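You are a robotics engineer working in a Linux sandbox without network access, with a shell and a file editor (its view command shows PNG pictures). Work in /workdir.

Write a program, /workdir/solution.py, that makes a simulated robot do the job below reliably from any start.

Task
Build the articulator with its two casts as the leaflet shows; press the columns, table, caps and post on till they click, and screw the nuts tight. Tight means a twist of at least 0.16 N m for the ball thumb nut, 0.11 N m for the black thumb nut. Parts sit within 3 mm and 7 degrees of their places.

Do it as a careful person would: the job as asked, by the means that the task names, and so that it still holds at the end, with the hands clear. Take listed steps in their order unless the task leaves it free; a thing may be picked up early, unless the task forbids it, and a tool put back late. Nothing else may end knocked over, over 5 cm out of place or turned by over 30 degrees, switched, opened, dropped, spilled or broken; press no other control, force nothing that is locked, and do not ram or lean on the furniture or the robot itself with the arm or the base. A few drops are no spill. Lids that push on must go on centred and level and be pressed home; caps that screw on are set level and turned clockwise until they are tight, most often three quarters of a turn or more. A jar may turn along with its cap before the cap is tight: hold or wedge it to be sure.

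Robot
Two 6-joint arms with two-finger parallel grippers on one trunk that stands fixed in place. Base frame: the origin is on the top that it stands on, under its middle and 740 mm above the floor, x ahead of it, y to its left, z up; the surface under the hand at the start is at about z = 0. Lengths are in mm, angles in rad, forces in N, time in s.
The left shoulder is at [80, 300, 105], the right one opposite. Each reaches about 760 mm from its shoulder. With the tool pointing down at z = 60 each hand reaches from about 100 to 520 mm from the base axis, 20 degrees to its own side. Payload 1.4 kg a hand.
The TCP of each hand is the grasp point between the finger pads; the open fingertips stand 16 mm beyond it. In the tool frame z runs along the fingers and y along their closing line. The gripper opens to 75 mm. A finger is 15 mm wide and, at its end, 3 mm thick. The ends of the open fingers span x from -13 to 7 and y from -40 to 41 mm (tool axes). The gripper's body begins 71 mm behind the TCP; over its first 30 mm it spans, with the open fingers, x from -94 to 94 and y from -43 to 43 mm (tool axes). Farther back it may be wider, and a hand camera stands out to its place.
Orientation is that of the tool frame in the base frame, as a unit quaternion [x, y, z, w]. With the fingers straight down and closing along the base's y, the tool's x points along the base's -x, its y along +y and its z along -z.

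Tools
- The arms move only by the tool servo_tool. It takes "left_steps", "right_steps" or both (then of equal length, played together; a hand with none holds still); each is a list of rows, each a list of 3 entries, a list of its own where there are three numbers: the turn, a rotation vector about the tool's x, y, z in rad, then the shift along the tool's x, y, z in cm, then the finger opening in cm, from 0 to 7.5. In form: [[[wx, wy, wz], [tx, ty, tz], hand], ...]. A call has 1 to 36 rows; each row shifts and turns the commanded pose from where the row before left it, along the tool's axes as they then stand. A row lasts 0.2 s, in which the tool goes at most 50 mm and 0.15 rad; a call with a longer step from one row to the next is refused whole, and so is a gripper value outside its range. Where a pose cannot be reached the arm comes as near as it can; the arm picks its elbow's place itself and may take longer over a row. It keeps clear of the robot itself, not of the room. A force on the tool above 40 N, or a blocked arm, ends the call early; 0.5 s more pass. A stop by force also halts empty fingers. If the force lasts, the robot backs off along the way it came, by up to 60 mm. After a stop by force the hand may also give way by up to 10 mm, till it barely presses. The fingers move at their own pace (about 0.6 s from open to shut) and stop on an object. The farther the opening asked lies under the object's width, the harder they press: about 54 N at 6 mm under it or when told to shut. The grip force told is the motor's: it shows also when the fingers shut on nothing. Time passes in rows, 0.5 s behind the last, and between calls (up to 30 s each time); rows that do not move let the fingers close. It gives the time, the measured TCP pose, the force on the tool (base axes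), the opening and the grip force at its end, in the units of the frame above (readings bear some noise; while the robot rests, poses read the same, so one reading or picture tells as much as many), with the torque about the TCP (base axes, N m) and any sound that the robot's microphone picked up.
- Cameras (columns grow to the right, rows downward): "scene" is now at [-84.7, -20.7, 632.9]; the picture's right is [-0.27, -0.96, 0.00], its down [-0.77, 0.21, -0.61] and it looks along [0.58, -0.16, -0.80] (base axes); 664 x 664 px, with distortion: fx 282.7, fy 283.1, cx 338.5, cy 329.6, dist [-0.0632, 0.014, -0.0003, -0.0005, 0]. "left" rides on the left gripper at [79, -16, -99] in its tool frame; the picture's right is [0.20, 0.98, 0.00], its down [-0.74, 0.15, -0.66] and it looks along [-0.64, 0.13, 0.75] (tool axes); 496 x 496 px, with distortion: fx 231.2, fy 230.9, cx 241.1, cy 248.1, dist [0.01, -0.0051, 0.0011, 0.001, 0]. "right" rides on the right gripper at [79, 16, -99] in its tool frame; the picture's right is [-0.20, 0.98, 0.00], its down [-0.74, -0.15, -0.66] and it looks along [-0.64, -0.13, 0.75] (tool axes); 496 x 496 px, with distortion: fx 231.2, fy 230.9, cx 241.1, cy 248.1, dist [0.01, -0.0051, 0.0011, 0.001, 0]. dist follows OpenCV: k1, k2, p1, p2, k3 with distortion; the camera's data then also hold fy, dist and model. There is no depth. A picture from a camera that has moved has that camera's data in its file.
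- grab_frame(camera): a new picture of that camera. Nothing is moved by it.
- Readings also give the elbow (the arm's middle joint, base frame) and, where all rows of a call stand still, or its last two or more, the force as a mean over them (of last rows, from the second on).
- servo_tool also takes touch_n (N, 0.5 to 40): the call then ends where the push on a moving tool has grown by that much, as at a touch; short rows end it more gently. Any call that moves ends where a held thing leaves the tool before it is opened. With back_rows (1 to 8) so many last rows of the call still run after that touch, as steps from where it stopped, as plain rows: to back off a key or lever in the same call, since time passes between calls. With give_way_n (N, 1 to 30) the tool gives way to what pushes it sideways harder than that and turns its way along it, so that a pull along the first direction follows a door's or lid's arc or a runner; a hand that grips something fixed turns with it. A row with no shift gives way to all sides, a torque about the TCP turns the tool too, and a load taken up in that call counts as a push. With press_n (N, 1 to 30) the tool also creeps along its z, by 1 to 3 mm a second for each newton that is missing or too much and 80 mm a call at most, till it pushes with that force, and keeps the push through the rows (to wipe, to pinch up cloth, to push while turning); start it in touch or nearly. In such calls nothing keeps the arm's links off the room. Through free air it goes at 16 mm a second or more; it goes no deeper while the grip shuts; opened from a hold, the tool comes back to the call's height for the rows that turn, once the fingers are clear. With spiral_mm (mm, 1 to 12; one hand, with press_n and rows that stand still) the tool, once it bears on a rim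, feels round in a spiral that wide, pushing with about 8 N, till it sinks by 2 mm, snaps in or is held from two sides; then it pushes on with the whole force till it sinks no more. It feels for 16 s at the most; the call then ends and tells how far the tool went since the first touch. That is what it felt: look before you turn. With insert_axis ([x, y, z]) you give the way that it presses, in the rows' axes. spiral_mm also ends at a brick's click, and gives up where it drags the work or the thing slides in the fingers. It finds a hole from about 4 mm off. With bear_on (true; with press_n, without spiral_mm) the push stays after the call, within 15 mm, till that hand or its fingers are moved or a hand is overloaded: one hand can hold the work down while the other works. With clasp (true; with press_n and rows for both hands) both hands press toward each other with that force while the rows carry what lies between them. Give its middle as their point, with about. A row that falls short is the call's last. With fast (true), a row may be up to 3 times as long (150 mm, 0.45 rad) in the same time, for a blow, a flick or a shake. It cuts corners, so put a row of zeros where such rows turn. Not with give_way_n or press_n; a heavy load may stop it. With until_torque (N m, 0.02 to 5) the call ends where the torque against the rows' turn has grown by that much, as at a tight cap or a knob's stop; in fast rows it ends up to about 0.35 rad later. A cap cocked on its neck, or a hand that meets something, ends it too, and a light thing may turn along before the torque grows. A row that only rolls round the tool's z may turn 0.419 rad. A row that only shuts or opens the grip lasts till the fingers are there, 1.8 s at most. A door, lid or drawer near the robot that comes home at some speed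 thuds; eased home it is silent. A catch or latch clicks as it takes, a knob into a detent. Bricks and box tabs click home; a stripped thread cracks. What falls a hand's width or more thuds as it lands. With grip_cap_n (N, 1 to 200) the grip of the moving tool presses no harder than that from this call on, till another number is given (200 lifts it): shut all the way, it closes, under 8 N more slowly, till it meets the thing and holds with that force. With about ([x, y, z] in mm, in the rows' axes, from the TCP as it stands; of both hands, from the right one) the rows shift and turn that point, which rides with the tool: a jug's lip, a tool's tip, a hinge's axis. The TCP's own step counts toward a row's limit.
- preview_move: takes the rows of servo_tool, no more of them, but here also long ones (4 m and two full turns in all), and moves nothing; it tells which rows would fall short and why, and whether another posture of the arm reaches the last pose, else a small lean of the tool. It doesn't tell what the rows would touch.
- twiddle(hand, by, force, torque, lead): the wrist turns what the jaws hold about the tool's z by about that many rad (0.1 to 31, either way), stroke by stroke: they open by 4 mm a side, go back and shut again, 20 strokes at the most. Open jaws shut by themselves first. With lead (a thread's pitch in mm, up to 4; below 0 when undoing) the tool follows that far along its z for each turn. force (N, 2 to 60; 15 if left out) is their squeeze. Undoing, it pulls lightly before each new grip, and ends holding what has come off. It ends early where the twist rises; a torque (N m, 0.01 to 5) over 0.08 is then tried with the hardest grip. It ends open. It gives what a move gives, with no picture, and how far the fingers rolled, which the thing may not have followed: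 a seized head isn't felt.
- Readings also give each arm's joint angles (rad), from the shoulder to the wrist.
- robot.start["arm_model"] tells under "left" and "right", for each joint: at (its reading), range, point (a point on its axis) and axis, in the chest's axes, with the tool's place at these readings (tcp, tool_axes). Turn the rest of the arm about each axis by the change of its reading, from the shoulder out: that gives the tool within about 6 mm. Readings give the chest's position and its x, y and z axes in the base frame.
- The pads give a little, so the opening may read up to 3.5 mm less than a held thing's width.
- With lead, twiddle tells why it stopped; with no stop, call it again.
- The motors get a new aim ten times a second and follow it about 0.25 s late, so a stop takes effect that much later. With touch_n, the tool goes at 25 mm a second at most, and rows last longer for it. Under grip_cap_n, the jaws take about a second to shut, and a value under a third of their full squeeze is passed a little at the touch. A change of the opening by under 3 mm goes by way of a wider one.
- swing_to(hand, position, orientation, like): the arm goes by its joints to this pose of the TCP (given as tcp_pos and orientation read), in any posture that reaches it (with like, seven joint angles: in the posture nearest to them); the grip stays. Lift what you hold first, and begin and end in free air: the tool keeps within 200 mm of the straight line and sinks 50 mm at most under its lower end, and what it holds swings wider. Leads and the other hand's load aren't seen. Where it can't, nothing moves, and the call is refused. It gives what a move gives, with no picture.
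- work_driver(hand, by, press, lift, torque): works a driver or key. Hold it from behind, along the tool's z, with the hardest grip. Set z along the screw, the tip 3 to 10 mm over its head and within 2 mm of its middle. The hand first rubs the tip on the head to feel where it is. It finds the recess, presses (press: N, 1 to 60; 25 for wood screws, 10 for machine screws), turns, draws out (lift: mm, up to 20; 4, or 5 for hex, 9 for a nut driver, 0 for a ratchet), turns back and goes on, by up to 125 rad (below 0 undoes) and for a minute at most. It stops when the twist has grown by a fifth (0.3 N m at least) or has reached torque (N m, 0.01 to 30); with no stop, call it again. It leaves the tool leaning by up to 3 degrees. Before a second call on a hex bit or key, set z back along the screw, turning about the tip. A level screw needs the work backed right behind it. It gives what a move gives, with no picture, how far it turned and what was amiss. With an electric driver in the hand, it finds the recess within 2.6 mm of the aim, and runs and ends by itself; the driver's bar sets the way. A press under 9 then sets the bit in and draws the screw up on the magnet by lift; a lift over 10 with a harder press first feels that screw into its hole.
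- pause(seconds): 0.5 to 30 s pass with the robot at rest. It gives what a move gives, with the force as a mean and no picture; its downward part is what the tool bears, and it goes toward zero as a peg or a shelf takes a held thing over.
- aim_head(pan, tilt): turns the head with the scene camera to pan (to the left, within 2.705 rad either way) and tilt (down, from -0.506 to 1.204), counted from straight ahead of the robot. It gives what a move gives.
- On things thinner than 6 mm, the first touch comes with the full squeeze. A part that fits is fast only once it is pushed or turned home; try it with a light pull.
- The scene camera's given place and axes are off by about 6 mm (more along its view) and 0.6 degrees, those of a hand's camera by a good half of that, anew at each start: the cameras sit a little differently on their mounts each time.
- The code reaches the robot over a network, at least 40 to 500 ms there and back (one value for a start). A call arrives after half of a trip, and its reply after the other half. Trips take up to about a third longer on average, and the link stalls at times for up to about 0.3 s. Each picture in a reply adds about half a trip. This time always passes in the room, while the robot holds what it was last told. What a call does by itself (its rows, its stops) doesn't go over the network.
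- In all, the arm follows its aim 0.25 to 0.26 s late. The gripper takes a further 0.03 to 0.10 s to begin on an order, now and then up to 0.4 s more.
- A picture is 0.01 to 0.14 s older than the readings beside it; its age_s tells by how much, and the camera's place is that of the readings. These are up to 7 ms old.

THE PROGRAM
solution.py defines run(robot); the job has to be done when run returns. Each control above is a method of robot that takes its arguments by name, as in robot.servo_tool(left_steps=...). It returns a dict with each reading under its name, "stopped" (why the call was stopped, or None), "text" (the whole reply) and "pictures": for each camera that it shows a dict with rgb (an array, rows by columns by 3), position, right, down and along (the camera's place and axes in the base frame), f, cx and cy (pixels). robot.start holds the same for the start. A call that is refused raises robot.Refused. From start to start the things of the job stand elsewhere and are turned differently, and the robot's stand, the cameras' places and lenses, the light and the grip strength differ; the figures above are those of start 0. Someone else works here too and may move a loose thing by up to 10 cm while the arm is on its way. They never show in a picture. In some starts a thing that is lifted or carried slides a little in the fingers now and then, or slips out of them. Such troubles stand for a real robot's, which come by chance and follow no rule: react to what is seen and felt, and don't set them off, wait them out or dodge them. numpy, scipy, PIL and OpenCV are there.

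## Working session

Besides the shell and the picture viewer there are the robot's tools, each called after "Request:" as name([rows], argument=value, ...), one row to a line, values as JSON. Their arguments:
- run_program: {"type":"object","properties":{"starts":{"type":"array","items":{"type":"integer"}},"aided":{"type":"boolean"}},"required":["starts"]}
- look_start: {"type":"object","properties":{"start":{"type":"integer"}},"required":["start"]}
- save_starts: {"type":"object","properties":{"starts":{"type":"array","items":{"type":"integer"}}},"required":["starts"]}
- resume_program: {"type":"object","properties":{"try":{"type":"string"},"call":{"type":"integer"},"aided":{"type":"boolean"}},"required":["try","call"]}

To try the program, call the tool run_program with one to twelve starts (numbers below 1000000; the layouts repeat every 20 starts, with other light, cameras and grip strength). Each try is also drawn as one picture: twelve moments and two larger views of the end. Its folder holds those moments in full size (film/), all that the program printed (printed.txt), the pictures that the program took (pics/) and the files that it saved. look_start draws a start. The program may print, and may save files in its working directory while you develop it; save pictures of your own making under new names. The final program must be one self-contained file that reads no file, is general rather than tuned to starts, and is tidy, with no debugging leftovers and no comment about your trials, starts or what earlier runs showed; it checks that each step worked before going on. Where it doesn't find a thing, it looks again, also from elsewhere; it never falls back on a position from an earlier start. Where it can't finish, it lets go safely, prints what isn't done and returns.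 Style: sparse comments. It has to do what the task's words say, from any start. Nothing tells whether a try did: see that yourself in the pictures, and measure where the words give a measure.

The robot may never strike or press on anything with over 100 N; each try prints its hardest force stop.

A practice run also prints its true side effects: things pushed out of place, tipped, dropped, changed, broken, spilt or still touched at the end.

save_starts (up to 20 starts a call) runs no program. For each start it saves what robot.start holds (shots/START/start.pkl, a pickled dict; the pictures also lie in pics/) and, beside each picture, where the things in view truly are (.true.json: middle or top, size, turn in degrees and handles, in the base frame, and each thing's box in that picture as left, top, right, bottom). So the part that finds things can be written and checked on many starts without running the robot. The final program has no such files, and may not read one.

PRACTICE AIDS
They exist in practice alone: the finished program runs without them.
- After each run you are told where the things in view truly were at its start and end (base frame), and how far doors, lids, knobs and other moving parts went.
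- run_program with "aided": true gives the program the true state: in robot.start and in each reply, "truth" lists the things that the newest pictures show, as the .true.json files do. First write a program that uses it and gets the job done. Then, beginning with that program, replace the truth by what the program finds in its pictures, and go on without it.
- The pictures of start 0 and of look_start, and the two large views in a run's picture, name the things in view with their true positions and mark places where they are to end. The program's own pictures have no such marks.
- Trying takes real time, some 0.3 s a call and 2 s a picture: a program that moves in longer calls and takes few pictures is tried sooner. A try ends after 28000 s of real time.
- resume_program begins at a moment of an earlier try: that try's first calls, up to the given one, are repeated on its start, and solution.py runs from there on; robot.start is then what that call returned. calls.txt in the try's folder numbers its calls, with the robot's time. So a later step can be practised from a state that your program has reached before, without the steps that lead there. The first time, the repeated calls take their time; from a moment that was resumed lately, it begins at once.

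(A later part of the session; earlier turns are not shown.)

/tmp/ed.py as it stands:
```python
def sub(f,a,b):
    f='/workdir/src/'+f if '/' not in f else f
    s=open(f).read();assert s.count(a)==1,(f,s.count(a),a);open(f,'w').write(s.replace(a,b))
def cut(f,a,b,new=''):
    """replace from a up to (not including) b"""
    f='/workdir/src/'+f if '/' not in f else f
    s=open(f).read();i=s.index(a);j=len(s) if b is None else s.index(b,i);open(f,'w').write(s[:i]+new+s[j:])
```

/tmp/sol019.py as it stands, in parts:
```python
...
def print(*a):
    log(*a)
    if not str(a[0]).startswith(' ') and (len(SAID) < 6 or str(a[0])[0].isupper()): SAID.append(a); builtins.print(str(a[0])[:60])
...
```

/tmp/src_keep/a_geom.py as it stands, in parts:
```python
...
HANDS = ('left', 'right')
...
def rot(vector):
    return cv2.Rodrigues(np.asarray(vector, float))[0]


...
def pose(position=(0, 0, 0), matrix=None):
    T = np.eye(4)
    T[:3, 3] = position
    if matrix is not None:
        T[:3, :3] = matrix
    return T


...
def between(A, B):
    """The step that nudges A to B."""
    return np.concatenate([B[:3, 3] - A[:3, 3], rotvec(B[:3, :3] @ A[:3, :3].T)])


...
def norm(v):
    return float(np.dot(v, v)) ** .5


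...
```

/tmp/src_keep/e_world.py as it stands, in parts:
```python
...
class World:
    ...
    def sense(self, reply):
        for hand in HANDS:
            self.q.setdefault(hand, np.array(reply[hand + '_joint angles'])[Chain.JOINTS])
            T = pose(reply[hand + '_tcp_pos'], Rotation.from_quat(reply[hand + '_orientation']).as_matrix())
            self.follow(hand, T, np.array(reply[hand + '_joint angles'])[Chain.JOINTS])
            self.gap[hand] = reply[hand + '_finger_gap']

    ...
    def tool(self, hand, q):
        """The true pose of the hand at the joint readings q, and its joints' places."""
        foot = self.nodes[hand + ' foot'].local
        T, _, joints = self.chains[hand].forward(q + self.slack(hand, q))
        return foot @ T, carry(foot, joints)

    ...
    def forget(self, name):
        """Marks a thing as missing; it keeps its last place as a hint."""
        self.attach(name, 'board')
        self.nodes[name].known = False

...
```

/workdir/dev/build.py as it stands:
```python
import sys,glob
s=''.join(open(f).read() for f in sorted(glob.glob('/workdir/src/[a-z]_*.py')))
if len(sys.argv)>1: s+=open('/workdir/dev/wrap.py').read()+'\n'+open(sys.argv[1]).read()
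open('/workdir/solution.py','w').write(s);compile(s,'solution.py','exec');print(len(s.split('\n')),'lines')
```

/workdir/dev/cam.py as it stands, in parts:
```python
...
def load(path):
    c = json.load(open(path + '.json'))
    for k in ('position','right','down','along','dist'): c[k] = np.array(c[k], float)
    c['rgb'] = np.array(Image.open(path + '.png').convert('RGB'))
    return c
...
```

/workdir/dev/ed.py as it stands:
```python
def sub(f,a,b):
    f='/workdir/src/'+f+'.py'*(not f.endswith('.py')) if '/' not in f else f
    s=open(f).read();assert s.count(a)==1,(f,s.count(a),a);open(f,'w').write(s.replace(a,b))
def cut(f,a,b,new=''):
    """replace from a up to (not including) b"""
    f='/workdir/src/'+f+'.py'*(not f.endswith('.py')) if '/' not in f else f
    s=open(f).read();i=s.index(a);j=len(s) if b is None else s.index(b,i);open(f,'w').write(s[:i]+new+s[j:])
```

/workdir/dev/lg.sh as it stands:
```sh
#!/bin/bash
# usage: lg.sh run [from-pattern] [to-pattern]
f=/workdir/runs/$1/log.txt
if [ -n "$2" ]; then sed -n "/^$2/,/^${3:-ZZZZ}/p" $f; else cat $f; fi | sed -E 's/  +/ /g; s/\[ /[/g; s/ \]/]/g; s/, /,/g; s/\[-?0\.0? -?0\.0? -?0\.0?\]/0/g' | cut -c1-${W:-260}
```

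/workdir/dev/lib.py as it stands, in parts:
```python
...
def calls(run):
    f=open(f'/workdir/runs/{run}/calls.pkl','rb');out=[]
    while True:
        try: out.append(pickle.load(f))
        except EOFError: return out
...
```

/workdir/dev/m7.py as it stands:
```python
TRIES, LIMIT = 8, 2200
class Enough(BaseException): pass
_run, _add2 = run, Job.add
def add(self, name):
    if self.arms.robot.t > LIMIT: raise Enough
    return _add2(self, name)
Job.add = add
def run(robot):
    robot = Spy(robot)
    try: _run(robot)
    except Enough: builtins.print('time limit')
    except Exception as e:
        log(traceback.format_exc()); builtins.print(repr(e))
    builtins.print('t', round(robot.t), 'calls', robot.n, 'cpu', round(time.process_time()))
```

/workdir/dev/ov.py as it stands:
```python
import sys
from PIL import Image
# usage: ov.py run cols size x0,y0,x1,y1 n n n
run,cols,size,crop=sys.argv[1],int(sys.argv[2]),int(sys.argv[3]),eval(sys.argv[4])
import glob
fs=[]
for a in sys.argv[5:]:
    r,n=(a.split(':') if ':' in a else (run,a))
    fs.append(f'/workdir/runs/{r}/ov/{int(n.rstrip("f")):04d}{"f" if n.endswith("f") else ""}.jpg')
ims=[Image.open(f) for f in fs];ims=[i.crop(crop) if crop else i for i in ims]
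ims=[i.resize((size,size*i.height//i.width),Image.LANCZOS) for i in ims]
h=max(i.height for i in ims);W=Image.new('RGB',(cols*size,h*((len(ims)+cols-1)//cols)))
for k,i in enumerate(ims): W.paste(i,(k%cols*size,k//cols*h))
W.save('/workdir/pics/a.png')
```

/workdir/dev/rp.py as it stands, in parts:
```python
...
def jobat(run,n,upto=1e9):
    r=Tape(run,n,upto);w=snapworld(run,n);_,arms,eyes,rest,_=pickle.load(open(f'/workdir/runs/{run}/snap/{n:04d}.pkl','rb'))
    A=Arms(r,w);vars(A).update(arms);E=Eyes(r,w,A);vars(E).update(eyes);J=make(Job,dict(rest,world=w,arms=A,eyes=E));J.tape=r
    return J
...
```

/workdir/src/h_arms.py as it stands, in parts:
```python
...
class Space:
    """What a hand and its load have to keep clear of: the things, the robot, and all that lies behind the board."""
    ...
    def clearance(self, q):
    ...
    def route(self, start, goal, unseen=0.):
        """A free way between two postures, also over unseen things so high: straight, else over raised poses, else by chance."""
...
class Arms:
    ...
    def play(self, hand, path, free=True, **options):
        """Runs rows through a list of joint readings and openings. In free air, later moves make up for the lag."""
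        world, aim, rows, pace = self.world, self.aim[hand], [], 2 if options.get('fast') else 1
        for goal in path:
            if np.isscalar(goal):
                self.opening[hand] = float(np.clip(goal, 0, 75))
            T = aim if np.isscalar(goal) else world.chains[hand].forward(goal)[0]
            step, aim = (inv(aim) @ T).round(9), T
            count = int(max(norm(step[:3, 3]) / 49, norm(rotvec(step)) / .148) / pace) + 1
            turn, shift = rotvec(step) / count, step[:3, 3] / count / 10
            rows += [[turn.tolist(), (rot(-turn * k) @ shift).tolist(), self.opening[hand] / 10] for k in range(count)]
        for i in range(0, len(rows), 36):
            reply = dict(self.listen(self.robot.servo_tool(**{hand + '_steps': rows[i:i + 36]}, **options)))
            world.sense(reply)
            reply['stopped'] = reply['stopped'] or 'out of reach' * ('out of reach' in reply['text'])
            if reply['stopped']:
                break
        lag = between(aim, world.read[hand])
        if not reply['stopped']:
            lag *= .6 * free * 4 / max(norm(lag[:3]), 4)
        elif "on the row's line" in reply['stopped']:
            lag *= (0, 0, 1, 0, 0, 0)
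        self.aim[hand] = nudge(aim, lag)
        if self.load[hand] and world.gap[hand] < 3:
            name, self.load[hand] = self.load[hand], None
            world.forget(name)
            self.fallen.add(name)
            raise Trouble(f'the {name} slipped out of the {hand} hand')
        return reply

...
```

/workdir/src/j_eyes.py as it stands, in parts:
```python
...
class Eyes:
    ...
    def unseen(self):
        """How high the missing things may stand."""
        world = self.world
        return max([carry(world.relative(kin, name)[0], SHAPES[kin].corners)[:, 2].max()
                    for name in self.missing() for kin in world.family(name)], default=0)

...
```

```bash
cd /workdir; cat > /tmp/q5.py <<'E'
exec(open('/workdir/dev/rp.py').read())
C=calls('020_start63')
for n in (553,555,557,559): print(n,C[n][2]['text'].split('left_tcp')[0][:300],'|',C[n][2]['stopped'],C[n][2]['right_joint angles'],C[n][2]['right_elbow'], [l for l in C[n][2]['text'].split('\n') if not l.startswith(('left_','right_','chest','head','time'))])
E
python3 /tmp/q5.py;  dev/lg.sh 020_start63 "553 " "566 " | cut -c1-250; python3 dev/ov.py 020_start63 3 496 None 554 556 558
```

```text
553 time: 1164.6
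 | None [1.292, 0.778, 0.0, 0.988, 1.367, 1.45, -1.398] [115.8, -102.6, 291.8] ["right joints allow a turn about the tool's z of: [1.047, -0.524]"]
555 time: 1166.8
 | None [1.234, 0.602, 0.0, 1.288, 1.255, 1.45, -1.461] [115.4, -140.5, 321.6] ["right joints allow a turn about the tool's z of: [3.665, -0.524]"]
557 time: 1169.1
 | None [1.26, 0.602, 0.0, 1.307, 1.229, 1.499, -1.44] [112.0, -135.8, 323.0] ["right joints allow a turn about the tool's z of: [3.665, -0.524]"]
559 time: 1171.3
 | None [1.265, 0.602, 0.0, 1.309, 1.229, 1.499, -1.436] [114.4, -134.6, 322.1] ["right joints allow a turn about the tool's z of: [3.665, -0.524]"]
553 t1165 r=23rows [-223.2 65.5 317.1] [-0.93 0.75 -1.22] g0 -> [206.4,128.0,59.5] F [-1.5,-1.4,2.7] M [-0.06,0.06,-0.03] gap 12.6 51.6
554 LOOK right 0.3s all 0.84 {'right lock pin': [0.62,170.71,0.87,0.67]}
555 t1167 r=3rows [28.8 34. -4.5] [-0. -0.01 -0.] g0 -> [219.6,84.5,58.2] F [0.0,1.4,-1.9] M [-0.01,-0.1,-0.01] gap 12.6 51.8
556 LOOK right 0.3s all 0.87 {'right lock pin': [0.67,162.27,0.91,0.67]}
557 t1169 r=3rows [-0.8 0. 6.1] [0. 0.06 -0.] g0 -> [216.9,86.0,54.6] F [0.2,-0.7,1.9] M [-0.07,0.07,0.03] gap 12.6 51.6
558 LOOK right 0.2s all 0.84 {'right lock pin': [0.6,161.05,0.93,0.67]}
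 off [23.95 -8.21 -10.22] [-1.6 -2.4 -0.98] in hand [42.34 -2.07 37.24]
559 t1171 r=3rows [-2.3 0.6 -0.7] 0 g0 -> [215.1,86.3,54.3] F [0.3,2.0,1.7] M [-0.08,0.05,0.05] gap 12.6 52.0
560 LOOK right 0.3s all 0.84 {'right lock pin': [0.6,161.18,0.92,0.67]}
 off [21.54 -7.15 -10.68] [-1.46 -2.28 -0.84] in hand [41.6 -2.21 38.27]
561 t1174 r=4rows [-1.7 0.5 -2.] 0 g0 -> [213.8,85.3,54.8] F [0.5,1.1,0.2] M [-0.02,0.01,-0.06] gap 12.6 51.9
562 LOOK right 0.2s all 0.86 {'right lock pin': [0.64,160.33,0.92,0.67]}
 off [19.78 -7.86 -11.52] [-1.64 -2.63 -0.9] in hand [41.2 -2.3 38.86]
563 t1176 r=4rows [-0.8 0. 7.9] [-0. -0.01 -0.] g0 touch_n=10 -> [212.9,86.2,49.7] F [0.1,2.5,1.6] M [-0.03,-0.02,-0.04] gap 12.6 52.5
564 t1178 r=7rows [17.7 -2.3 -10.1] [-0. 0.05 0.02] g22 -> [228.5,81.4,53.8] F [-1.5,-2.9,-2.7] M [0.09,0.0,0.02] gap 21.5 0.0
565 LOOK right 0.2s all 0.80 {'right lock pin': [0.52,173.12,0.27,0.86]}
 FIND 1.1s {} still ['right lock pin']
566 t1188 r=36rows [381. -75.9 -155.] [0.34 -0.02 2.04] g22 -> [377.7,-267.8,197.5] F [-0.2,0.0,-1.5] M [-0.04,-0.07,0.0] gap 21.5 0.0
```

View /workdir/pics/a.png

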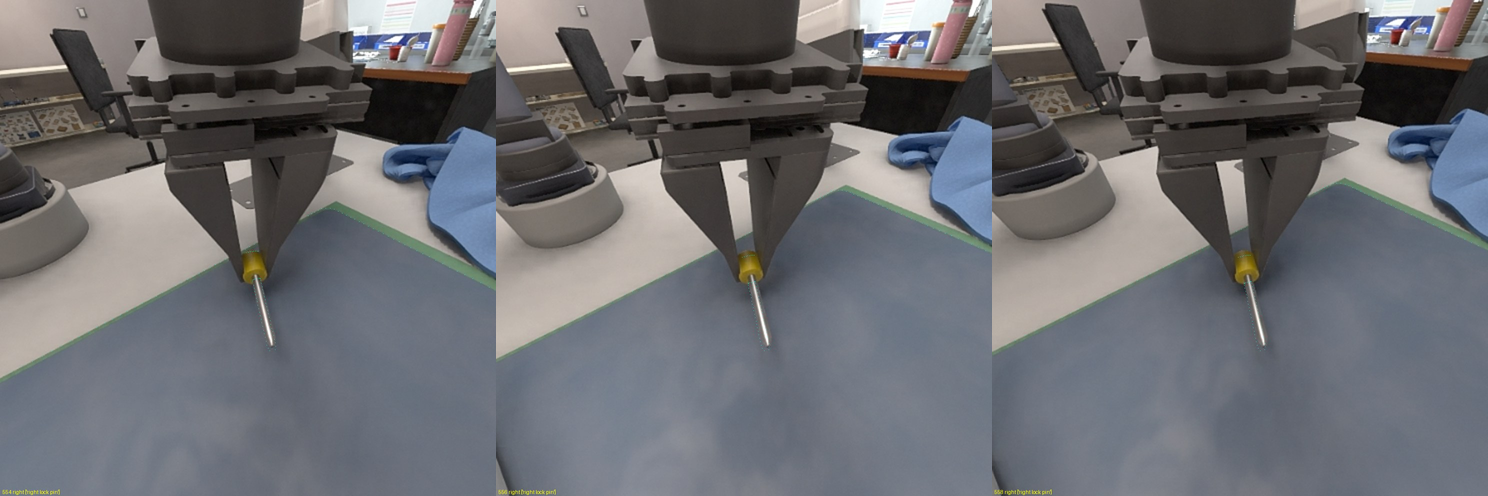

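```bash
cd /workdir; cat > /tmp/q6.py <<'E'
exec(open('/workdir/dev/rp.py').read())
import glob
for f in sorted(glob.glob('/workdir/runs/020_start*')+glob.glob('/workdir/runs/019_start*')):
    run=f.split('/')[-1];C=calls(run);last=C[0];prev=None
    for n in range(1,len(C)):
        name,k,r=C[n]
        if name=='grab_frame' or r is None: continue
        for h in HANDS:
            if h+'_steps' in k:
                P=lambda r:pose(r[h+'_tcp_pos'],Rotation.from_quat(r[h+'_orientation']).as_matrix())
                T=P(last)
                for w,t,g in k[h+'_steps']: T=T@pose(np.array(t)*10,rot(w))
                d=between(T,P(r))
                if not r['stopped'] and (norm(d[:2])>9 or d[2]<-12) and 'touch_n' not in k and not prev: print(run,n,d[:3].round(1),np.degrees(d[3:]).round(1),r[h+'_force'],r[h+'_tcp_pos'],'out of reach' in r['text'])
        prev=r['stopped'];last=r
E
python3 /tmp/q6.py | head -60
```

```text
019_start51 391 [ 16.   -6.3 146.3] [13.1 -4.8 -1.3] [0.5, -2.5, 1.5] [248.3, 160.2, 225.5] True
019_start54 285 [-39.1  80.4   9. ] [-8.1 10.5 32.4] [-0.8, 3.9, 0.8] [141.6, -119.5, 72.3] True
019_start54 286 [-39.3  80.8   8. ] [-7.6 11.  31.6] [-1.1, 1.8, 1.0] [141.6, -119.5, 72.5] True
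019_start54 287 [-39.3  80.8   8. ] [-7.6 10.9 31.6] [-1.2, 2.9, 1.6] [141.6, -119.5, 72.5] True
020_start63 529 [-4.9 -8.4 -8.2] [-2.9  1.9 -0.4] [4.3, 1.2, 3.7] [307.0, -129.6, 198.7] False
020_start63 553 [ 20.2  -9.9 -31.3] [-4.2 -0.2 -3.3] [-1.5, -1.4, 2.7] [206.4, 128.0, 59.5] False
020_start67 506 [  4.   -5.  -19.4] [-5.9  0.5 -1.7] [0.4, 1.3, -3.3] [306.0, -125.3, 240.1] False
```

```bash
cd /workdir; cat > /tmp/e3.py <<'E'
exec(open('/workdir/dev/ed.py').read())
sub('h_arms',"""            reply['stopped'] = reply['stopped'] or 'out of reach' * ('out of reach' in reply['text'])
            if reply['stopped']:
                break
        lag = between(aim, world.read[hand])
""","""            if reply['stopped'] or 'out of reach' in reply['text']:
                break
        lag = between(aim, world.read[hand])
        reply['stopped'] = reply['stopped'] or 'out of reach' * ('out of reach' in reply['text'] or free and norm(lag[:3]) > 15)
""")
E
python3 /tmp/e3.py; python3 dev/build.py dev/m7.py; python3 dev/sim.py 0 | tail -3; cat > /tmp/q7.py <<'E'
exec(open('/workdir/dev/rp.py').read())
# route from the low pose of 63 with a missing pin
J=jobat('020_start63',552);w=J.world
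C=J.tape.C;w.sense(C[564][2]);J.arms.load['right']=None;w.forget('right lock pin')
sp=Space(w,'right',22);goal=np.array([-.35,-.15,1.6,1.3,np.pi/2,0])
t=time.time();p=sp.route(w.q['right'],goal,J.eyes.unseen());print(time.time()-t)
for q in p: print(w.tool('right',q)[0][:3,3].round(),round(sp.clearance(q),1))
E
python3 /tmp/q7.py
```

```text
2357 lines
The articulator is built.
t 792 calls 308 cpu 20
cpu 19 sim 792
0.19415569305419922
[230.  86.  46.] 13.2
[230.  86.  66.] 13.4
[230.  86.  71.] 13.2
[231.  88.  91.] 15.0
[231.  89. 113.] 30.0
[231.  89. 154.] 30.0
[230.  86. 186.] 30.0
[254.  66. 190.] 30.0
[275.  45. 193.] 30.0
[295.  23. 196.] 30.0
[313.   0. 199.] 20.4
[328. -23. 202.] 23.7
[341. -48. 204.] 21.6
[352. -72. 207.] 23.7
[361. -97. 209.] 30.0
[ 368. -121.  211.] 30.0
[ 373. -146.  212.] 30.0
[ 376. -170.  214.] 30.0
[ 377. -194.  215.] 30.0
[ 377. -216.  216.] 30.0
[ 375. -239.  217.] 30.0
[ 372. -260.  218.] 30.0
[ 368. -281.  219.] 30.0
[ 362. -301.  219.] 30.0
[ 355. -319.  219.] 30.0
[ 348. -337.  219.] 30.0
[ 339. -354.  219.] 30.0
[ 330. -370.  219.] 30.0
[ 320. -385.  219.] 30.0
[ 317. -389.  219.] 30.0
```

```bash
cd /workdir; rm -rf dev/src_021; cp -r src dev/src_021; df -h /workdir | tail -1; du -sh runs
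```

```text
/dev/vda        252G  8.3G   73G  11% /
6.7G	runs
```

Request:
run_program(starts=[72,73,74,75,76,77,78,79,80,81,82,83])

```text
start 72: the program ran to its end; ended at 1004 s after 503 calls; force stops 0; side effects: none; picture: runs/021_start72/film.png
truly, at the start (base frame, mm): cross bar middle [230.0, 55.0, 13.0], turned -90.0 degrees; green mounting plate middle [225.0, -200.0, 16.0], turned -90.0 degrees; yellow lower cast middle [230.0, -297.0, 28.0], turned -90.0 degrees; pink wax bite middle [327.0, 60.0, 14.0], turned -90.0 degrees; blue upper cast middle [230.0, -394.0, 32.0], turned -90.0 degrees; orange mounting plate middle [320.0, -240.0, 22.0], turned -90.0 degrees; upper frame middle [372.0, -360.0, 21.0], turned -90.0 degrees; yellow lock pin middle [415.0, -170.0, 37.0], turned -90.0 degrees; yellow lock pin middle [415.0, -210.0, 37.0], turned -90.0 degrees; incisal pin middle [417.0, -251.0, 73.0], turned -73.0 degrees; red column middle [420.0, 155.0, 51.0], turned -90.0 degrees; blue column middle [420.0, 220.0, 51.0], turned -90.0 degrees; ball thumb nut middle [360.0, 155.0, 24.0], turned -90.0 degrees; ball thumb nut middle [360.0, 220.0, 24.0], turned -90.0 degrees; incisal table middle [300.0, 155.0, 14.0], turned -90.0 degrees; black thumb nut middle [405.0, -50.0, 15.0], turned -90.0 degrees
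truly, at the end (base frame, mm): cross bar middle [309.0, -85.0, 99.0], turned -90.0 degrees; green mounting plate middle [250.0, -85.0, 34.0], turned -91.0 degrees; yellow lower cast middle [249.0, -86.0, 55.0], turned -91.0 degrees; pink wax bite middle [250.0, -86.0, 77.0], turned -90.0 degrees; blue upper cast middle [249.0, -86.0, 102.0], turned -91.0 degrees; orange mounting plate middle [249.0, -85.0, 132.0], turned -91.0 degrees; upper frame middle [252.0, -85.0, 139.0], turned -90.0 degrees; yellow lock pin middle [310.0, -56.0, 124.0], turned -31.0 degrees; yellow lock pin middle [310.0, -112.0, 124.0], turned -43.0 degrees; incisal pin middle [192.0, -84.0, 103.0], turned -5.0 degrees; red column middle [310.0, -30.0, 69.0], turned -76.0 degrees; blue column middle [310.0, -140.0, 69.0], turned -137.0 degrees; ball thumb nut middle [310.0, -140.0, 120.0], turned -131.0 degrees; ball thumb nut middle [310.0, -30.0, 120.0], turned -158.0 degrees; incisal table middle [192.0, -85.0, 32.0], turned -120.0 degrees; black thumb nut middle [244.0, -85.0, 144.0], turned -133.0 degrees
the lower cast slipped out of the right hand
The articulator is built.
t 1004 calls 503 cpu 92

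start 73: the program ran to its end; ended at 1024 s after 521 calls; force stops 0; side effects: none; picture: runs/021_start73/film.png
truly, at the start (base frame, mm): cross bar middle [230.0, 55.0, 13.0], turned -90.0 degrees; green mounting plate middle [225.0, -200.0, 16.0], turned -90.0 degrees; yellow lower cast middle [230.0, -297.0, 28.0], turned -90.0 degrees; pink wax bite middle [327.0, 60.0, 14.0], turned -90.0 degrees; blue upper cast middle [230.0, -394.0, 32.0], turned -90.0 degrees; orange mounting plate middle [320.0, -240.0, 22.0], turned -90.0 degrees; upper frame middle [372.0, -360.0, 21.0], turned -90.0 degrees; yellow lock pin middle [415.0, -170.0, 37.0], turned -90.0 degrees; yellow lock pin middle [415.0, -210.0, 37.0], turned -90.0 degrees; incisal pin middle [417.0, -251.0, 73.0], turned -73.0 degrees; red column middle [420.0, 155.0, 51.0], turned -90.0 degrees; blue column middle [420.0, 220.0, 51.0], turned -90.0 degrees; ball thumb nut middle [360.0, 155.0, 24.0], turned -90.0 degrees; ball thumb nut middle [360.0, 220.0, 24.0], turned -90.0 degrees; incisal table middle [300.0, 155.0, 14.0], turned -90.0 degrees; black thumb nut middle [405.0, -50.0, 15.0], turned -90.0 degrees
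truly, at the end (base frame, mm): cross bar middle [310.0, -84.0, 99.0], turned -91.0 degrees; green mounting plate middle [250.0, -85.0, 34.0], turned -91.0 degrees; yellow lower cast middle [250.0, -85.0, 55.0], turned -91.0 degrees; pink wax bite middle [251.0, -85.0, 77.0], turned -92.0 degrees; blue upper cast middle [250.0, -84.0, 102.0], turned -94.0 degrees; orange mounting plate middle [250.0, -84.0, 132.0], turned -94.0 degrees; upper frame middle [252.0, -85.0, 139.0], turned -90.0 degrees; yellow lock pin middle [310.0, -56.0, 124.0], turned -26.0 degrees; yellow lock pin middle [311.0, -112.0, 124.0], turned -34.0 degrees; incisal pin middle [192.0, -85.0, 103.0], turned -4.0 degrees; red column middle [311.0, -30.0, 69.0], turned -76.0 degrees; blue column middle [310.0, -140.0, 69.0], turned -132.0 degrees; ball thumb nut middle [311.0, -30.0, 120.0], turned -128.0 degrees; ball thumb nut middle [310.0, -140.0, 120.0], turned -152.0 degrees; incisal table middle [192.0, -85.0, 32.0], turned -129.0 degrees; black thumb nut middle [244.0, -84.0, 144.0], turned -170.0 degrees
the green plate slipped out of the right hand
The articulator is built.
t 1024 calls 521 cpu 95

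start 74: the program ran to its end; ended at 910 s after 476 calls; force stops 0; side effects: none; picture: runs/021_start74/film.png
truly, at the start (base frame, mm): cross bar middle [230.0, 55.0, 13.0], turned -90.0 degrees; green mounting plate middle [225.0, -200.0, 16.0], turned -90.0 degrees; yellow lower cast middle [230.0, -297.0, 28.0], turned -90.0 degrees; pink wax bite middle [327.0, 60.0, 14.0], turned -90.0 degrees; orange mounting plate middle [320.0, -240.0, 22.0], turned -90.0 degrees; upper frame middle [372.0, -360.0, 21.0], turned -90.0 degrees; yellow lock pin middle [415.0, -170.0, 37.0], turned -90.0 degrees; yellow lock pin middle [415.0, -210.0, 37.0], turned -90.0 degrees; incisal pin middle [417.0, -248.0, 73.0], turned -86.0 degrees; red column middle [420.0, 155.0, 51.0], turned -90.0 degrees; blue column middle [420.0, 220.0, 51.0], turned -90.0 degrees; ball thumb nut middle [360.0, 155.0, 24.0], turned -90.0 degrees; ball thumb nut middle [360.0, 220.0, 24.0], turned -90.0 degrees; incisal table middle [300.0, 155.0, 14.0], turned -90.0 degrees; black thumb nut middle [405.0, -50.0, 15.0], turned -90.0 degrees; teal condyle cap middle [240.0, 160.0, 14.0], turned -90.0 degrees
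truly, at the end (base frame, mm): cross bar middle [310.0, -84.0, 99.0], turned -90.0 degrees; green mounting plate middle [251.0, -85.0, 34.0], turned -90.0 degrees; yellow lower cast middle [251.0, -85.0, 55.0], turned -91.0 degrees; pink wax bite middle [251.0, -85.0, 77.0], turned -92.0 degrees; blue upper cast middle [251.0, -84.0, 102.0], turned -94.0 degrees; orange mounting plate middle [251.0, -84.0, 132.0], turned -95.0 degrees; upper frame middle [252.0, -85.0, 139.0], turned -90.0 degrees; yellow lock pin middle [311.0, -56.0, 124.0], turned -30.0 degrees; yellow lock pin middle [311.0, -112.0, 124.0], turned -35.0 degrees; incisal pin middle [193.0, -85.0, 103.0], turned -39.0 degrees; red column middle [311.0, -30.0, 69.0], turned -75.0 degrees; blue column middle [310.0, -140.0, 69.0], turned -140.0 degrees; ball thumb nut middle [311.0, -30.0, 120.0], turned -144.0 degrees; ball thumb nut middle [310.0, -140.0, 120.0], turned -155.0 degrees; incisal table middle [192.0, -85.0, 32.0], turned -109.0 degrees; black thumb nut middle [245.0, -84.0, 144.0], turned -157.0 degrees
The articulator is built.
t 910 calls 476 cpu 73

start 75: the program ran to its end; ended at 1058 s after 474 calls; force stops 0; side effects: none; picture: runs/021_start75/film.png
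truly, at the start (base frame, mm): cross bar middle [230.0, 55.0, 13.0], turned -90.0 degrees; green mounting plate middle [225.0, -200.0, 16.0], turned -90.0 degrees; yellow lower cast middle [230.0, -297.0, 28.0], turned -90.0 degrees; pink wax bite middle [327.0, 60.0, 14.0], turned -90.0 degrees; blue upper cast middle [230.0, -394.0, 32.0], turned -90.0 degrees; orange mounting plate middle [320.0, -240.0, 22.0], turned -90.0 degrees; upper frame middle [372.0, -360.0, 21.0], turned -90.0 degrees; yellow lock pin middle [415.0, -170.0, 37.0], turned -90.0 degrees; yellow lock pin middle [415.0, -210.0, 37.0], turned -90.0 degrees; incisal pin middle [416.0, -248.0, 73.0], turned -88.0 degrees; red column middle [420.0, 155.0, 51.0], turned -90.0 degrees; blue column middle [420.0, 220.0, 51.0], turned -90.0 degrees; ball thumb nut middle [360.0, 155.0, 24.0], turned -90.0 degrees; ball thumb nut middle [360.0, 220.0, 24.0], turned -90.0 degrees; incisal table middle [300.0, 155.0, 14.0], turned -90.0 degrees; black thumb nut middle [405.0, -50.0, 15.0], turned -90.0 degrees
truly, at the end (base frame, mm): cross bar middle [309.0, -84.0, 99.0], turned -90.0 degrees; green mounting plate middle [250.0, -85.0, 34.0], turned -90.0 degrees; yellow lower cast middle [250.0, -85.0, 55.0], turned -91.0 degrees; pink wax bite middle [250.0, -85.0, 77.0], turned -92.0 degrees; blue upper cast middle [250.0, -85.0, 102.0], turned -94.0 degrees; orange mounting plate middle [250.0, -84.0, 132.0], turned -94.0 degrees; upper frame middle [252.0, -85.0, 139.0], turned -90.0 degrees; yellow lock pin middle [311.0, -56.0, 124.0], turned -27.0 degrees; yellow lock pin middle [311.0, -112.0, 124.0], turned -39.0 degrees; incisal pin middle [193.0, -85.0, 103.0], turned -38.0 degrees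; red column middle [310.0, -30.0, 69.0], turned -71.0 degrees; blue column middle [310.0, -140.0, 69.0], turned -145.0 degrees; ball thumb nut middle [310.0, -30.0, 120.0], turned -141.0 degrees; ball thumb nut middle [310.0, -140.0, 120.0], turned -144.0 degrees; incisal table middle [192.0, -85.0, 32.0], turned -127.0 degrees; black thumb nut middle [244.0, -84.0, 144.0], turned -145.0 degrees
The articulator is built.
t 1058 calls 474 cpu 72

start 76: the program ran to its end; ended at 885 s after 482 calls; force stops 0; side effects: none; picture: runs/021_start76/film.png
truly, at the start (base frame, mm): cross bar middle [230.0, 55.0, 13.0], turned -90.0 degrees; green mounting plate middle [225.0, -200.0, 16.0], turned -90.0 degrees; yellow lower cast middle [230.0, -297.0, 28.0], turned -90.0 degrees; pink wax bite middle [327.0, 60.0, 14.0], turned -90.0 degrees; blue upper cast middle [230.0, -394.0, 32.0], turned -90.0 degrees; orange mounting plate middle [320.0, -240.0, 22.0], turned -90.0 degrees; upper frame middle [372.0, -360.0, 21.0], turned -90.0 degrees; yellow lock pin middle [415.0, -170.0, 37.0], turned -90.0 degrees; yellow lock pin middle [415.0, -210.0, 37.0], turned -90.0 degrees; incisal pin middle [417.0, -248.0, 73.0], turned -80.0 degrees; red column middle [420.0, 155.0, 51.0], turned -90.0 degrees; blue column middle [420.0, 220.0, 51.0], turned -90.0 degrees; ball thumb nut middle [360.0, 155.0, 24.0], turned -90.0 degrees; ball thumb nut middle [360.0, 220.0, 24.0], turned -90.0 degrees; incisal table middle [300.0, 155.0, 14.0], turned -90.0 degrees; black thumb nut middle [405.0, -50.0, 15.0], turned -90.0 degrees
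truly, at the end (base frame, mm): cross bar middle [311.0, -85.0, 99.0], turned -90.0 degrees; green mounting plate middle [250.0, -85.0, 34.0], turned -91.0 degrees; yellow lower cast middle [250.0, -85.0, 55.0], turned -91.0 degrees; pink wax bite middle [250.0, -85.0, 77.0], turned -93.0 degrees; blue upper cast middle [250.0, -85.0, 102.0], turned -93.0 degrees; orange mounting plate middle [250.0, -85.0, 132.0], turned -93.0 degrees; upper frame middle [252.0, -85.0, 139.0], turned -90.0 degrees; yellow lock pin middle [311.0, -56.0, 124.0], turned -32.0 degrees; yellow lock pin middle [311.0, -112.0, 124.0], turned -38.0 degrees; incisal pin middle [193.0, -86.0, 103.0], turned -33.0 degrees; red column middle [310.0, -30.0, 69.0], turned -84.0 degrees; blue column middle [310.0, -140.0, 69.0], turned -133.0 degrees; ball thumb nut middle [310.0, -30.0, 120.0], turned -148.0 degrees; ball thumb nut middle [310.0, -140.0, 120.0], turned -159.0 degrees; incisal table middle [192.0, -85.0, 32.0], turned -131.0 degrees; black thumb nut middle [244.0, -84.0, 144.0], turned -140.0 degrees
The articulator is built.
t 885 calls 482 cpu 73

start 77: the program ran to its end; ended at 980 s after 480 calls; force stops 0; side effects: none; picture: runs/021_start77/film.png
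truly, at the start (base frame, mm): cross bar middle [230.0, 55.0, 13.0], turned -90.0 degrees; green mounting plate middle [225.0, -200.0, 16.0], turned -90.0 degrees; yellow lower cast middle [230.0, -297.0, 28.0], turned -90.0 degrees; pink wax bite middle [327.0, 60.0, 14.0], turned -90.0 degrees; orange mounting plate middle [320.0, -240.0, 22.0], turned -90.0 degrees; upper frame middle [371.0, -360.0, 21.0], turned -90.0 degrees; yellow lock pin middle [415.0, -170.0, 37.0], turned -90.0 degrees; yellow lock pin middle [415.0, -210.0, 37.0], turned -90.0 degrees; incisal pin middle [415.0, -250.0, 73.0], turned -90.0 degrees; red column middle [420.0, 155.0, 51.0], turned -90.0 degrees; blue column middle [420.0, 220.0, 51.0], turned -90.0 degrees; ball thumb nut middle [360.0, 155.0, 24.0], turned -90.0 degrees; ball thumb nut middle [360.0, 220.0, 24.0], turned -90.0 degrees; incisal table middle [300.0, 155.0, 14.0], turned -90.0 degrees; black thumb nut middle [405.0, -50.0, 15.0], turned -90.0 degrees; teal condyle cap middle [240.0, 160.0, 14.0], turned -90.0 degrees
truly, at the end (base frame, mm): cross bar middle [310.0, -84.0, 99.0], turned -90.0 degrees; green mounting plate middle [250.0, -85.0, 34.0], turned -91.0 degrees; yellow lower cast middle [250.0, -85.0, 55.0], turned -91.0 degrees; pink wax bite middle [250.0, -85.0, 77.0], turned -92.0 degrees; blue upper cast middle [249.0, -84.0, 102.0], turned -93.0 degrees; orange mounting plate middle [249.0, -84.0, 132.0], turned -94.0 degrees; upper frame middle [252.0, -84.0, 139.0], turned -91.0 degrees; yellow lock pin middle [310.0, -56.0, 124.0], turned -34.0 degrees; yellow lock pin middle [310.0, -112.0, 124.0], turned -39.0 degrees; incisal pin middle [192.0, -84.0, 103.0], turned -24.0 degrees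; red column middle [310.0, -30.0, 69.0], turned -80.0 degrees; blue column middle [310.0, -140.0, 69.0], turned -129.0 degrees; ball thumb nut middle [310.0, -30.0, 120.0], turned -122.0 degrees; ball thumb nut middle [310.0, -140.0, 120.0], turned -148.0 degrees; incisal table middle [192.0, -85.0, 32.0], turned -121.0 degrees; black thumb nut middle [243.0, -83.0, 144.0], turned -164.0 degrees
the green plate is not where it was
The articulator is built.
t 980 calls 480 cpu 75

start 78: the program ran to its end; ended at 891 s after 475 calls; force stops 0; side effects: none; picture: runs/021_start78/film.png
truly, at the start (base frame, mm): cross bar middle [230.0, 55.0, 13.0], turned -90.0 degrees; green mounting plate middle [225.0, -200.0, 16.0], turned -90.0 degrees; yellow lower cast middle [230.0, -297.0, 28.0], turned -90.0 degrees; pink wax bite middle [327.0, 60.0, 14.0], turned -90.0 degrees; blue upper cast middle [230.0, -394.0, 32.0], turned -90.0 degrees; orange mounting plate middle [320.0, -240.0, 22.0], turned -90.0 degrees; upper frame middle [371.0, -360.0, 21.0], turned -90.0 degrees; yellow lock pin middle [415.0, -170.0, 37.0], turned -90.0 degrees; yellow lock pin middle [415.0, -210.0, 37.0], turned -90.0 degrees; incisal pin middle [415.0, -250.0, 73.0], turned -90.0 degrees; red column middle [420.0, 155.0, 51.0], turned -90.0 degrees; blue column middle [420.0, 220.0, 51.0], turned -90.0 degrees; ball thumb nut middle [360.0, 155.0, 24.0], turned -90.0 degrees; ball thumb nut middle [360.0, 220.0, 24.0], turned -90.0 degrees; incisal table middle [300.0, 155.0, 14.0], turned -90.0 degrees; black thumb nut middle [405.0, -50.0, 15.0], turned -90.0 degrees
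truly, at the end (base frame, mm): cross bar middle [310.0, -85.0, 99.0], turned -90.0 degrees; green mounting plate middle [250.0, -85.0, 34.0], turned -91.0 degrees; yellow lower cast middle [250.0, -85.0, 55.0], turned -91.0 degrees; pink wax bite middle [250.0, -85.0, 77.0], turned -92.0 degrees; blue upper cast middle [249.0, -85.0, 102.0], turned -94.0 degrees; orange mounting plate middle [249.0, -85.0, 132.0], turned -94.0 degrees; upper frame middle [252.0, -85.0, 139.0], turned -91.0 degrees; yellow lock pin middle [311.0, -57.0, 124.0], turned -50.0 degrees; yellow lock pin middle [310.0, -113.0, 124.0], turned -34.0 degrees; incisal pin middle [192.0, -84.0, 103.0], turned -18.0 degrees; red column middle [311.0, -31.0, 69.0], turned -59.0 degrees; blue column middle [310.0, -141.0, 69.0], turned -131.0 degrees; ball thumb nut middle [310.0, -141.0, 120.0], turned -149.0 degrees; ball thumb nut middle [311.0, -31.0, 120.0], turned -151.0 degrees; incisal table middle [192.0, -85.0, 32.0], turned -140.0 degrees; black thumb nut middle [244.0, -84.0, 144.0], turned -163.0 degrees
the green plate is not where it was
the green plate is not where it was
The articulator is built.
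t 891 calls 475 cpu 81

start 79: the program ran to its end; ended at 959 s after 470 calls; force stops 0; side effects: none; picture: runs/021_start79/film.png
truly, at the start (base frame, mm): cross bar middle [230.0, 55.0, 13.0], turned -90.0 degrees; green mounting plate middle [225.0, -200.0, 16.0], turned -90.0 degrees; yellow lower cast middle [230.0, -297.0, 28.0], turned -90.0 degrees; pink wax bite middle [327.0, 60.0, 14.0], turned -90.0 degrees; orange mounting plate middle [320.0, -240.0, 22.0], turned -90.0 degrees; upper frame middle [371.0, -360.0, 21.0], turned -90.0 degrees; yellow lock pin middle [415.0, -170.0, 37.0], turned -90.0 degrees; yellow lock pin middle [415.0, -210.0, 37.0], turned -90.0 degrees; incisal pin middle [415.0, -250.0, 73.0], turned -90.0 degrees; red column middle [420.0, 155.0, 51.0], turned -90.0 degrees; blue column middle [420.0, 220.0, 51.0], turned -90.0 degrees; ball thumb nut middle [360.0, 155.0, 24.0], turned -90.0 degrees; ball thumb nut middle [360.0, 220.0, 24.0], turned -90.0 degrees; incisal table middle [300.0, 155.0, 14.0], turned -90.0 degrees; black thumb nut middle [405.0, -50.0, 15.0], turned -90.0 degrees; teal condyle cap middle [240.0, 160.0, 14.0], turned -90.0 degrees
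truly, at the end (base frame, mm): cross bar middle [310.0, -85.0, 99.0], turned -90.0 degrees; green mounting plate middle [250.0, -85.0, 34.0], turned -91.0 degrees; yellow lower cast middle [251.0, -85.0, 55.0], turned -91.0 degrees; pink wax bite middle [251.0, -85.0, 77.0], turned -92.0 degrees; blue upper cast middle [251.0, -85.0, 102.0], turned -93.0 degrees; orange mounting plate middle [251.0, -85.0, 132.0], turned -93.0 degrees; upper frame middle [252.0, -85.0, 139.0], turned -90.0 degrees; yellow lock pin middle [310.0, -57.0, 124.0], turned -47.0 degrees; yellow lock pin middle [311.0, -113.0, 124.0], turned -46.0 degrees; incisal pin middle [193.0, -85.0, 103.0], turned -20.0 degrees; red column middle [311.0, -30.0, 69.0], turned -57.0 degrees; blue column middle [310.0, -140.0, 69.0], turned -117.0 degrees; ball thumb nut middle [310.0, -140.0, 120.0], turned -124.0 degrees; ball thumb nut middle [311.0, -30.0, 120.0], turned -143.0 degrees; incisal table middle [193.0, -85.0, 32.0], turned -142.0 degrees; black thumb nut middle [245.0, -84.0, 144.0], turned -167.0 degrees
The articulator is built.
t 959 calls 470 cpu 74

start 80: the program ran to its end; ended at 908 s after 487 calls; force stops 0; side effects: none; picture: runs/021_start80/film.png
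truly, at the start (base frame, mm): cross bar middle [230.0, 55.0, 13.0], turned -90.0 degrees; green mounting plate middle [225.0, -200.0, 16.0], turned -90.0 degrees; yellow lower cast middle [230.0, -297.0, 28.0], turned -90.0 degrees; pink wax bite middle [327.0, 60.0, 14.0], turned -90.0 degrees; orange mounting plate middle [320.0, -240.0, 22.0], turned -90.0 degrees; upper frame middle [371.0, -360.0, 21.0], turned -90.0 degrees; yellow lock pin middle [415.0, -170.0, 37.0], turned -90.0 degrees; yellow lock pin middle [415.0, -210.0, 37.0], turned -90.0 degrees; incisal pin middle [415.0, -250.0, 73.0], turned -90.0 degrees; red column middle [420.0, 155.0, 51.0], turned -90.0 degrees; blue column middle [420.0, 220.0, 51.0], turned -90.0 degrees; ball thumb nut middle [360.0, 155.0, 24.0], turned -90.0 degrees; ball thumb nut middle [360.0, 220.0, 24.0], turned -90.0 degrees; incisal table middle [300.0, 155.0, 14.0], turned -90.0 degrees; black thumb nut middle [405.0, -50.0, 15.0], turned -90.0 degrees; teal condyle cap middle [240.0, 160.0, 14.0], turned -90.0 degrees
truly, at the end (base frame, mm): cross bar middle [310.0, -84.0, 99.0], turned -90.0 degrees; green mounting plate middle [250.0, -85.0, 34.0], turned -91.0 degrees; yellow lower cast middle [250.0, -85.0, 55.0], turned -91.0 degrees; pink wax bite middle [250.0, -85.0, 77.0], turned -92.0 degrees; blue upper cast middle [249.0, -85.0, 102.0], turned -92.0 degrees; orange mounting plate middle [250.0, -85.0, 132.0], turned -93.0 degrees; upper frame middle [252.0, -84.0, 139.0], turned -90.0 degrees; yellow lock pin middle [310.0, -112.0, 124.0], turned -39.0 degrees; yellow lock pin middle [310.0, -56.0, 124.0], turned -43.0 degrees; incisal pin middle [192.0, -85.0, 103.0], turned -24.0 degrees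; red column middle [310.0, -30.0, 69.0], turned -71.0 degrees; blue column middle [310.0, -140.0, 69.0], turned -127.0 degrees; ball thumb nut middle [310.0, -30.0, 120.0], turned -140.0 degrees; ball thumb nut middle [310.0, -140.0, 120.0], turned -157.0 degrees; incisal table middle [192.0, -85.0, 32.0], turned -115.0 degrees; black thumb nut middle [244.0, -84.0, 144.0], turned -157.0 degrees
The articulator is built.
t 908 calls 487 cpu 73

start 81: the program ran to its end; ended at 1038 s after 506 calls; force stops 0; side effects: none; picture: runs/021_start81/film.png
truly, at the start (base frame, mm): cross bar middle [230.0, 55.0, 13.0], turned -90.0 degrees; green mounting plate middle [225.0, -200.0, 16.0], turned -90.0 degrees; yellow lower cast middle [230.0, -297.0, 28.0], turned -90.0 degrees; pink wax bite middle [327.0, 60.0, 14.0], turned -90.0 degrees; blue upper cast middle [230.0, -394.0, 32.0], turned -90.0 degrees; orange mounting plate middle [320.0, -240.0, 22.0], turned -90.0 degrees; upper frame middle [371.0, -360.0, 21.0], turned -90.0 degrees; yellow lock pin middle [415.0, -170.0, 37.0], turned -90.0 degrees; yellow lock pin middle [415.0, -210.0, 37.0], turned -90.0 degrees; incisal pin middle [416.0, -249.0, 73.0], turned -90.0 degrees; red column middle [420.0, 155.0, 51.0], turned -90.0 degrees; blue column middle [420.0, 220.0, 51.0], turned -90.0 degrees; ball thumb nut middle [360.0, 155.0, 24.0], turned -90.0 degrees; ball thumb nut middle [360.0, 220.0, 24.0], turned -90.0 degrees; incisal table middle [300.0, 155.0, 14.0], turned -90.0 degrees; black thumb nut middle [405.0, -50.0, 15.0], turned -90.0 degrees
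truly, at the end (base frame, mm): cross bar middle [310.0, -84.0, 99.0], turned -89.0 degrees; green mounting plate middle [250.0, -85.0, 34.0], turned -90.0 degrees; yellow lower cast middle [251.0, -85.0, 55.0], turned -91.0 degrees; pink wax bite middle [251.0, -85.0, 77.0], turned -93.0 degrees; blue upper cast middle [251.0, -84.0, 102.0], turned -94.0 degrees; orange mounting plate middle [251.0, -84.0, 132.0], turned -94.0 degrees; upper frame middle [253.0, -85.0, 140.0], turned -90.0 degrees; yellow lock pin middle [311.0, -56.0, 124.0], turned -47.0 degrees; yellow lock pin middle [311.0, -112.0, 124.0], turned -42.0 degrees; incisal pin middle [193.0, -85.0, 103.0], turned -42.0 degrees; red column middle [310.0, -30.0, 69.0], turned -69.0 degrees; blue column middle [311.0, -140.0, 69.0], turned -137.0 degrees; ball thumb nut middle [311.0, -140.0, 120.0], turned -151.0 degrees; ball thumb nut middle [310.0, -30.0, 120.0], turned -150.0 degrees; incisal table middle [192.0, -85.0, 32.0], turned -135.0 degrees; black thumb nut middle [245.0, -84.0, 144.0], turned -145.0 degrees
the upper cast slipped out of the right hand
The articulator is built.
t 1038 calls 506 cpu 83

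start 82: the program ran to its end; ended at 1077 s after 484 calls; force stops 0; side effects: none; picture: runs/021_start82/film.png
truly, at the start (base frame, mm): cross bar middle [230.0, 55.0, 13.0], turned -90.0 degrees; green mounting plate middle [225.0, -200.0, 16.0], turned -90.0 degrees; yellow lower cast middle [230.0, -297.0, 28.0], turned -90.0 degrees; pink wax bite middle [327.0, 60.0, 14.0], turned -90.0 degrees; orange mounting plate middle [320.0, -240.0, 22.0], turned -90.0 degrees; upper frame middle [371.0, -360.0, 21.0], turned -90.0 degrees; yellow lock pin middle [415.0, -170.0, 37.0], turned -90.0 degrees; yellow lock pin middle [415.0, -210.0, 37.0], turned -90.0 degrees; incisal pin middle [414.0, -253.0, 73.0], turned -85.0 degrees; red column middle [420.0, 155.0, 51.0], turned -90.0 degrees; blue column middle [420.0, 220.0, 51.0], turned -90.0 degrees; ball thumb nut middle [360.0, 155.0, 24.0], turned -90.0 degrees; ball thumb nut middle [360.0, 220.0, 24.0], turned -90.0 degrees; incisal table middle [300.0, 155.0, 14.0], turned -90.0 degrees; black thumb nut middle [405.0, -50.0, 15.0], turned -90.0 degrees; teal condyle cap middle [240.0, 160.0, 14.0], turned -90.0 degrees
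truly, at the end (base frame, mm): cross bar middle [310.0, -85.0, 99.0], turned -90.0 degrees; green mounting plate middle [250.0, -85.0, 34.0], turned -91.0 degrees; yellow lower cast middle [250.0, -85.0, 55.0], turned -91.0 degrees; pink wax bite middle [251.0, -85.0, 77.0], turned -92.0 degrees; blue upper cast middle [250.0, -85.0, 102.0], turned -94.0 degrees; orange mounting plate middle [250.0, -85.0, 132.0], turned -94.0 degrees; upper frame middle [252.0, -85.0, 139.0], turned -91.0 degrees; yellow lock pin middle [310.0, -57.0, 124.0], turned -28.0 degrees; yellow lock pin middle [310.0, -113.0, 124.0], turned -45.0 degrees; incisal pin middle [192.0, -84.0, 103.0], turned -26.0 degrees; red column middle [310.0, -31.0, 69.0], turned -61.0 degrees; blue column middle [310.0, -141.0, 69.0], turned -152.0 degrees; ball thumb nut middle [310.0, -141.0, 120.0], turned -133.0 degrees; ball thumb nut middle [310.0, -31.0, 120.0], turned -138.0 degrees; incisal table middle [192.0, -85.0, 32.0], turned 170.0 degrees; black thumb nut middle [244.0, -84.0, 144.0], turned -159.0 degrees
the wax bite is not where it was
The articulator is built.
t 1076 calls 484 cpu 81

start 83: the program ran to its end; ended at 916 s after 483 calls; force stops 0; side effects: none; picture: runs/021_start83/film.png
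truly, at the start (base frame, mm): cross bar middle [230.0, 55.0, 13.0], turned -90.0 degrees; green mounting plate middle [225.0, -200.0, 16.0], turned -90.0 degrees; yellow lower cast middle [230.0, -297.0, 28.0], turned -90.0 degrees; pink wax bite middle [327.0, 60.0, 14.0], turned -90.0 degrees; orange mounting plate middle [320.0, -240.0, 22.0], turned -90.0 degrees; upper frame middle [371.0, -360.0, 21.0], turned -90.0 degrees; yellow lock pin middle [415.0, -170.0, 37.0], turned -90.0 degrees; yellow lock pin middle [415.0, -210.0, 37.0], turned -90.0 degrees; incisal pin middle [415.0, -250.0, 73.0], turned -90.0 degrees; red column middle [420.0, 155.0, 51.0], turned -90.0 degrees; blue column middle [420.0, 220.0, 51.0], turned -90.0 degrees; ball thumb nut middle [360.0, 155.0, 24.0], turned -90.0 degrees; ball thumb nut middle [360.0, 220.0, 24.0], turned -90.0 degrees; incisal table middle [300.0, 155.0, 14.0], turned -90.0 degrees; black thumb nut middle [405.0, -50.0, 15.0], turned -90.0 degrees; teal condyle cap middle [240.0, 160.0, 14.0], turned -90.0 degrees
truly, at the end (base frame, mm): cross bar middle [309.0, -85.0, 99.0], turned -90.0 degrees; green mounting plate middle [250.0, -85.0, 34.0], turned -90.0 degrees; yellow lower cast middle [250.0, -85.0, 55.0], turned -91.0 degrees; pink wax bite middle [251.0, -85.0, 77.0], turned -91.0 degrees; blue upper cast middle [249.0, -84.0, 102.0], turned -92.0 degrees; orange mounting plate middle [249.0, -84.0, 132.0], turned -92.0 degrees; upper frame middle [252.0, -84.0, 139.0], turned -90.0 degrees; yellow lock pin middle [310.0, -56.0, 124.0], turned -24.0 degrees; yellow lock pin middle [310.0, -112.0, 124.0], turned -44.0 degrees; incisal pin middle [190.0, -85.0, 103.0], turned -17.0 degrees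; red column middle [310.0, -30.0, 69.0], turned -66.0 degrees; blue column middle [310.0, -140.0, 69.0], turned -131.0 degrees; ball thumb nut middle [310.0, -140.0, 120.0], turned -173.0 degrees; ball thumb nut middle [310.0, -30.0, 120.0], turned -140.0 degrees; incisal table middle [192.0, -85.0, 32.0], turned 163.0 degrees; black thumb nut middle [244.0, -84.0, 144.0], turned -165.0 degrees
The articulator is built.
t 916 calls 483 cpu 72
```

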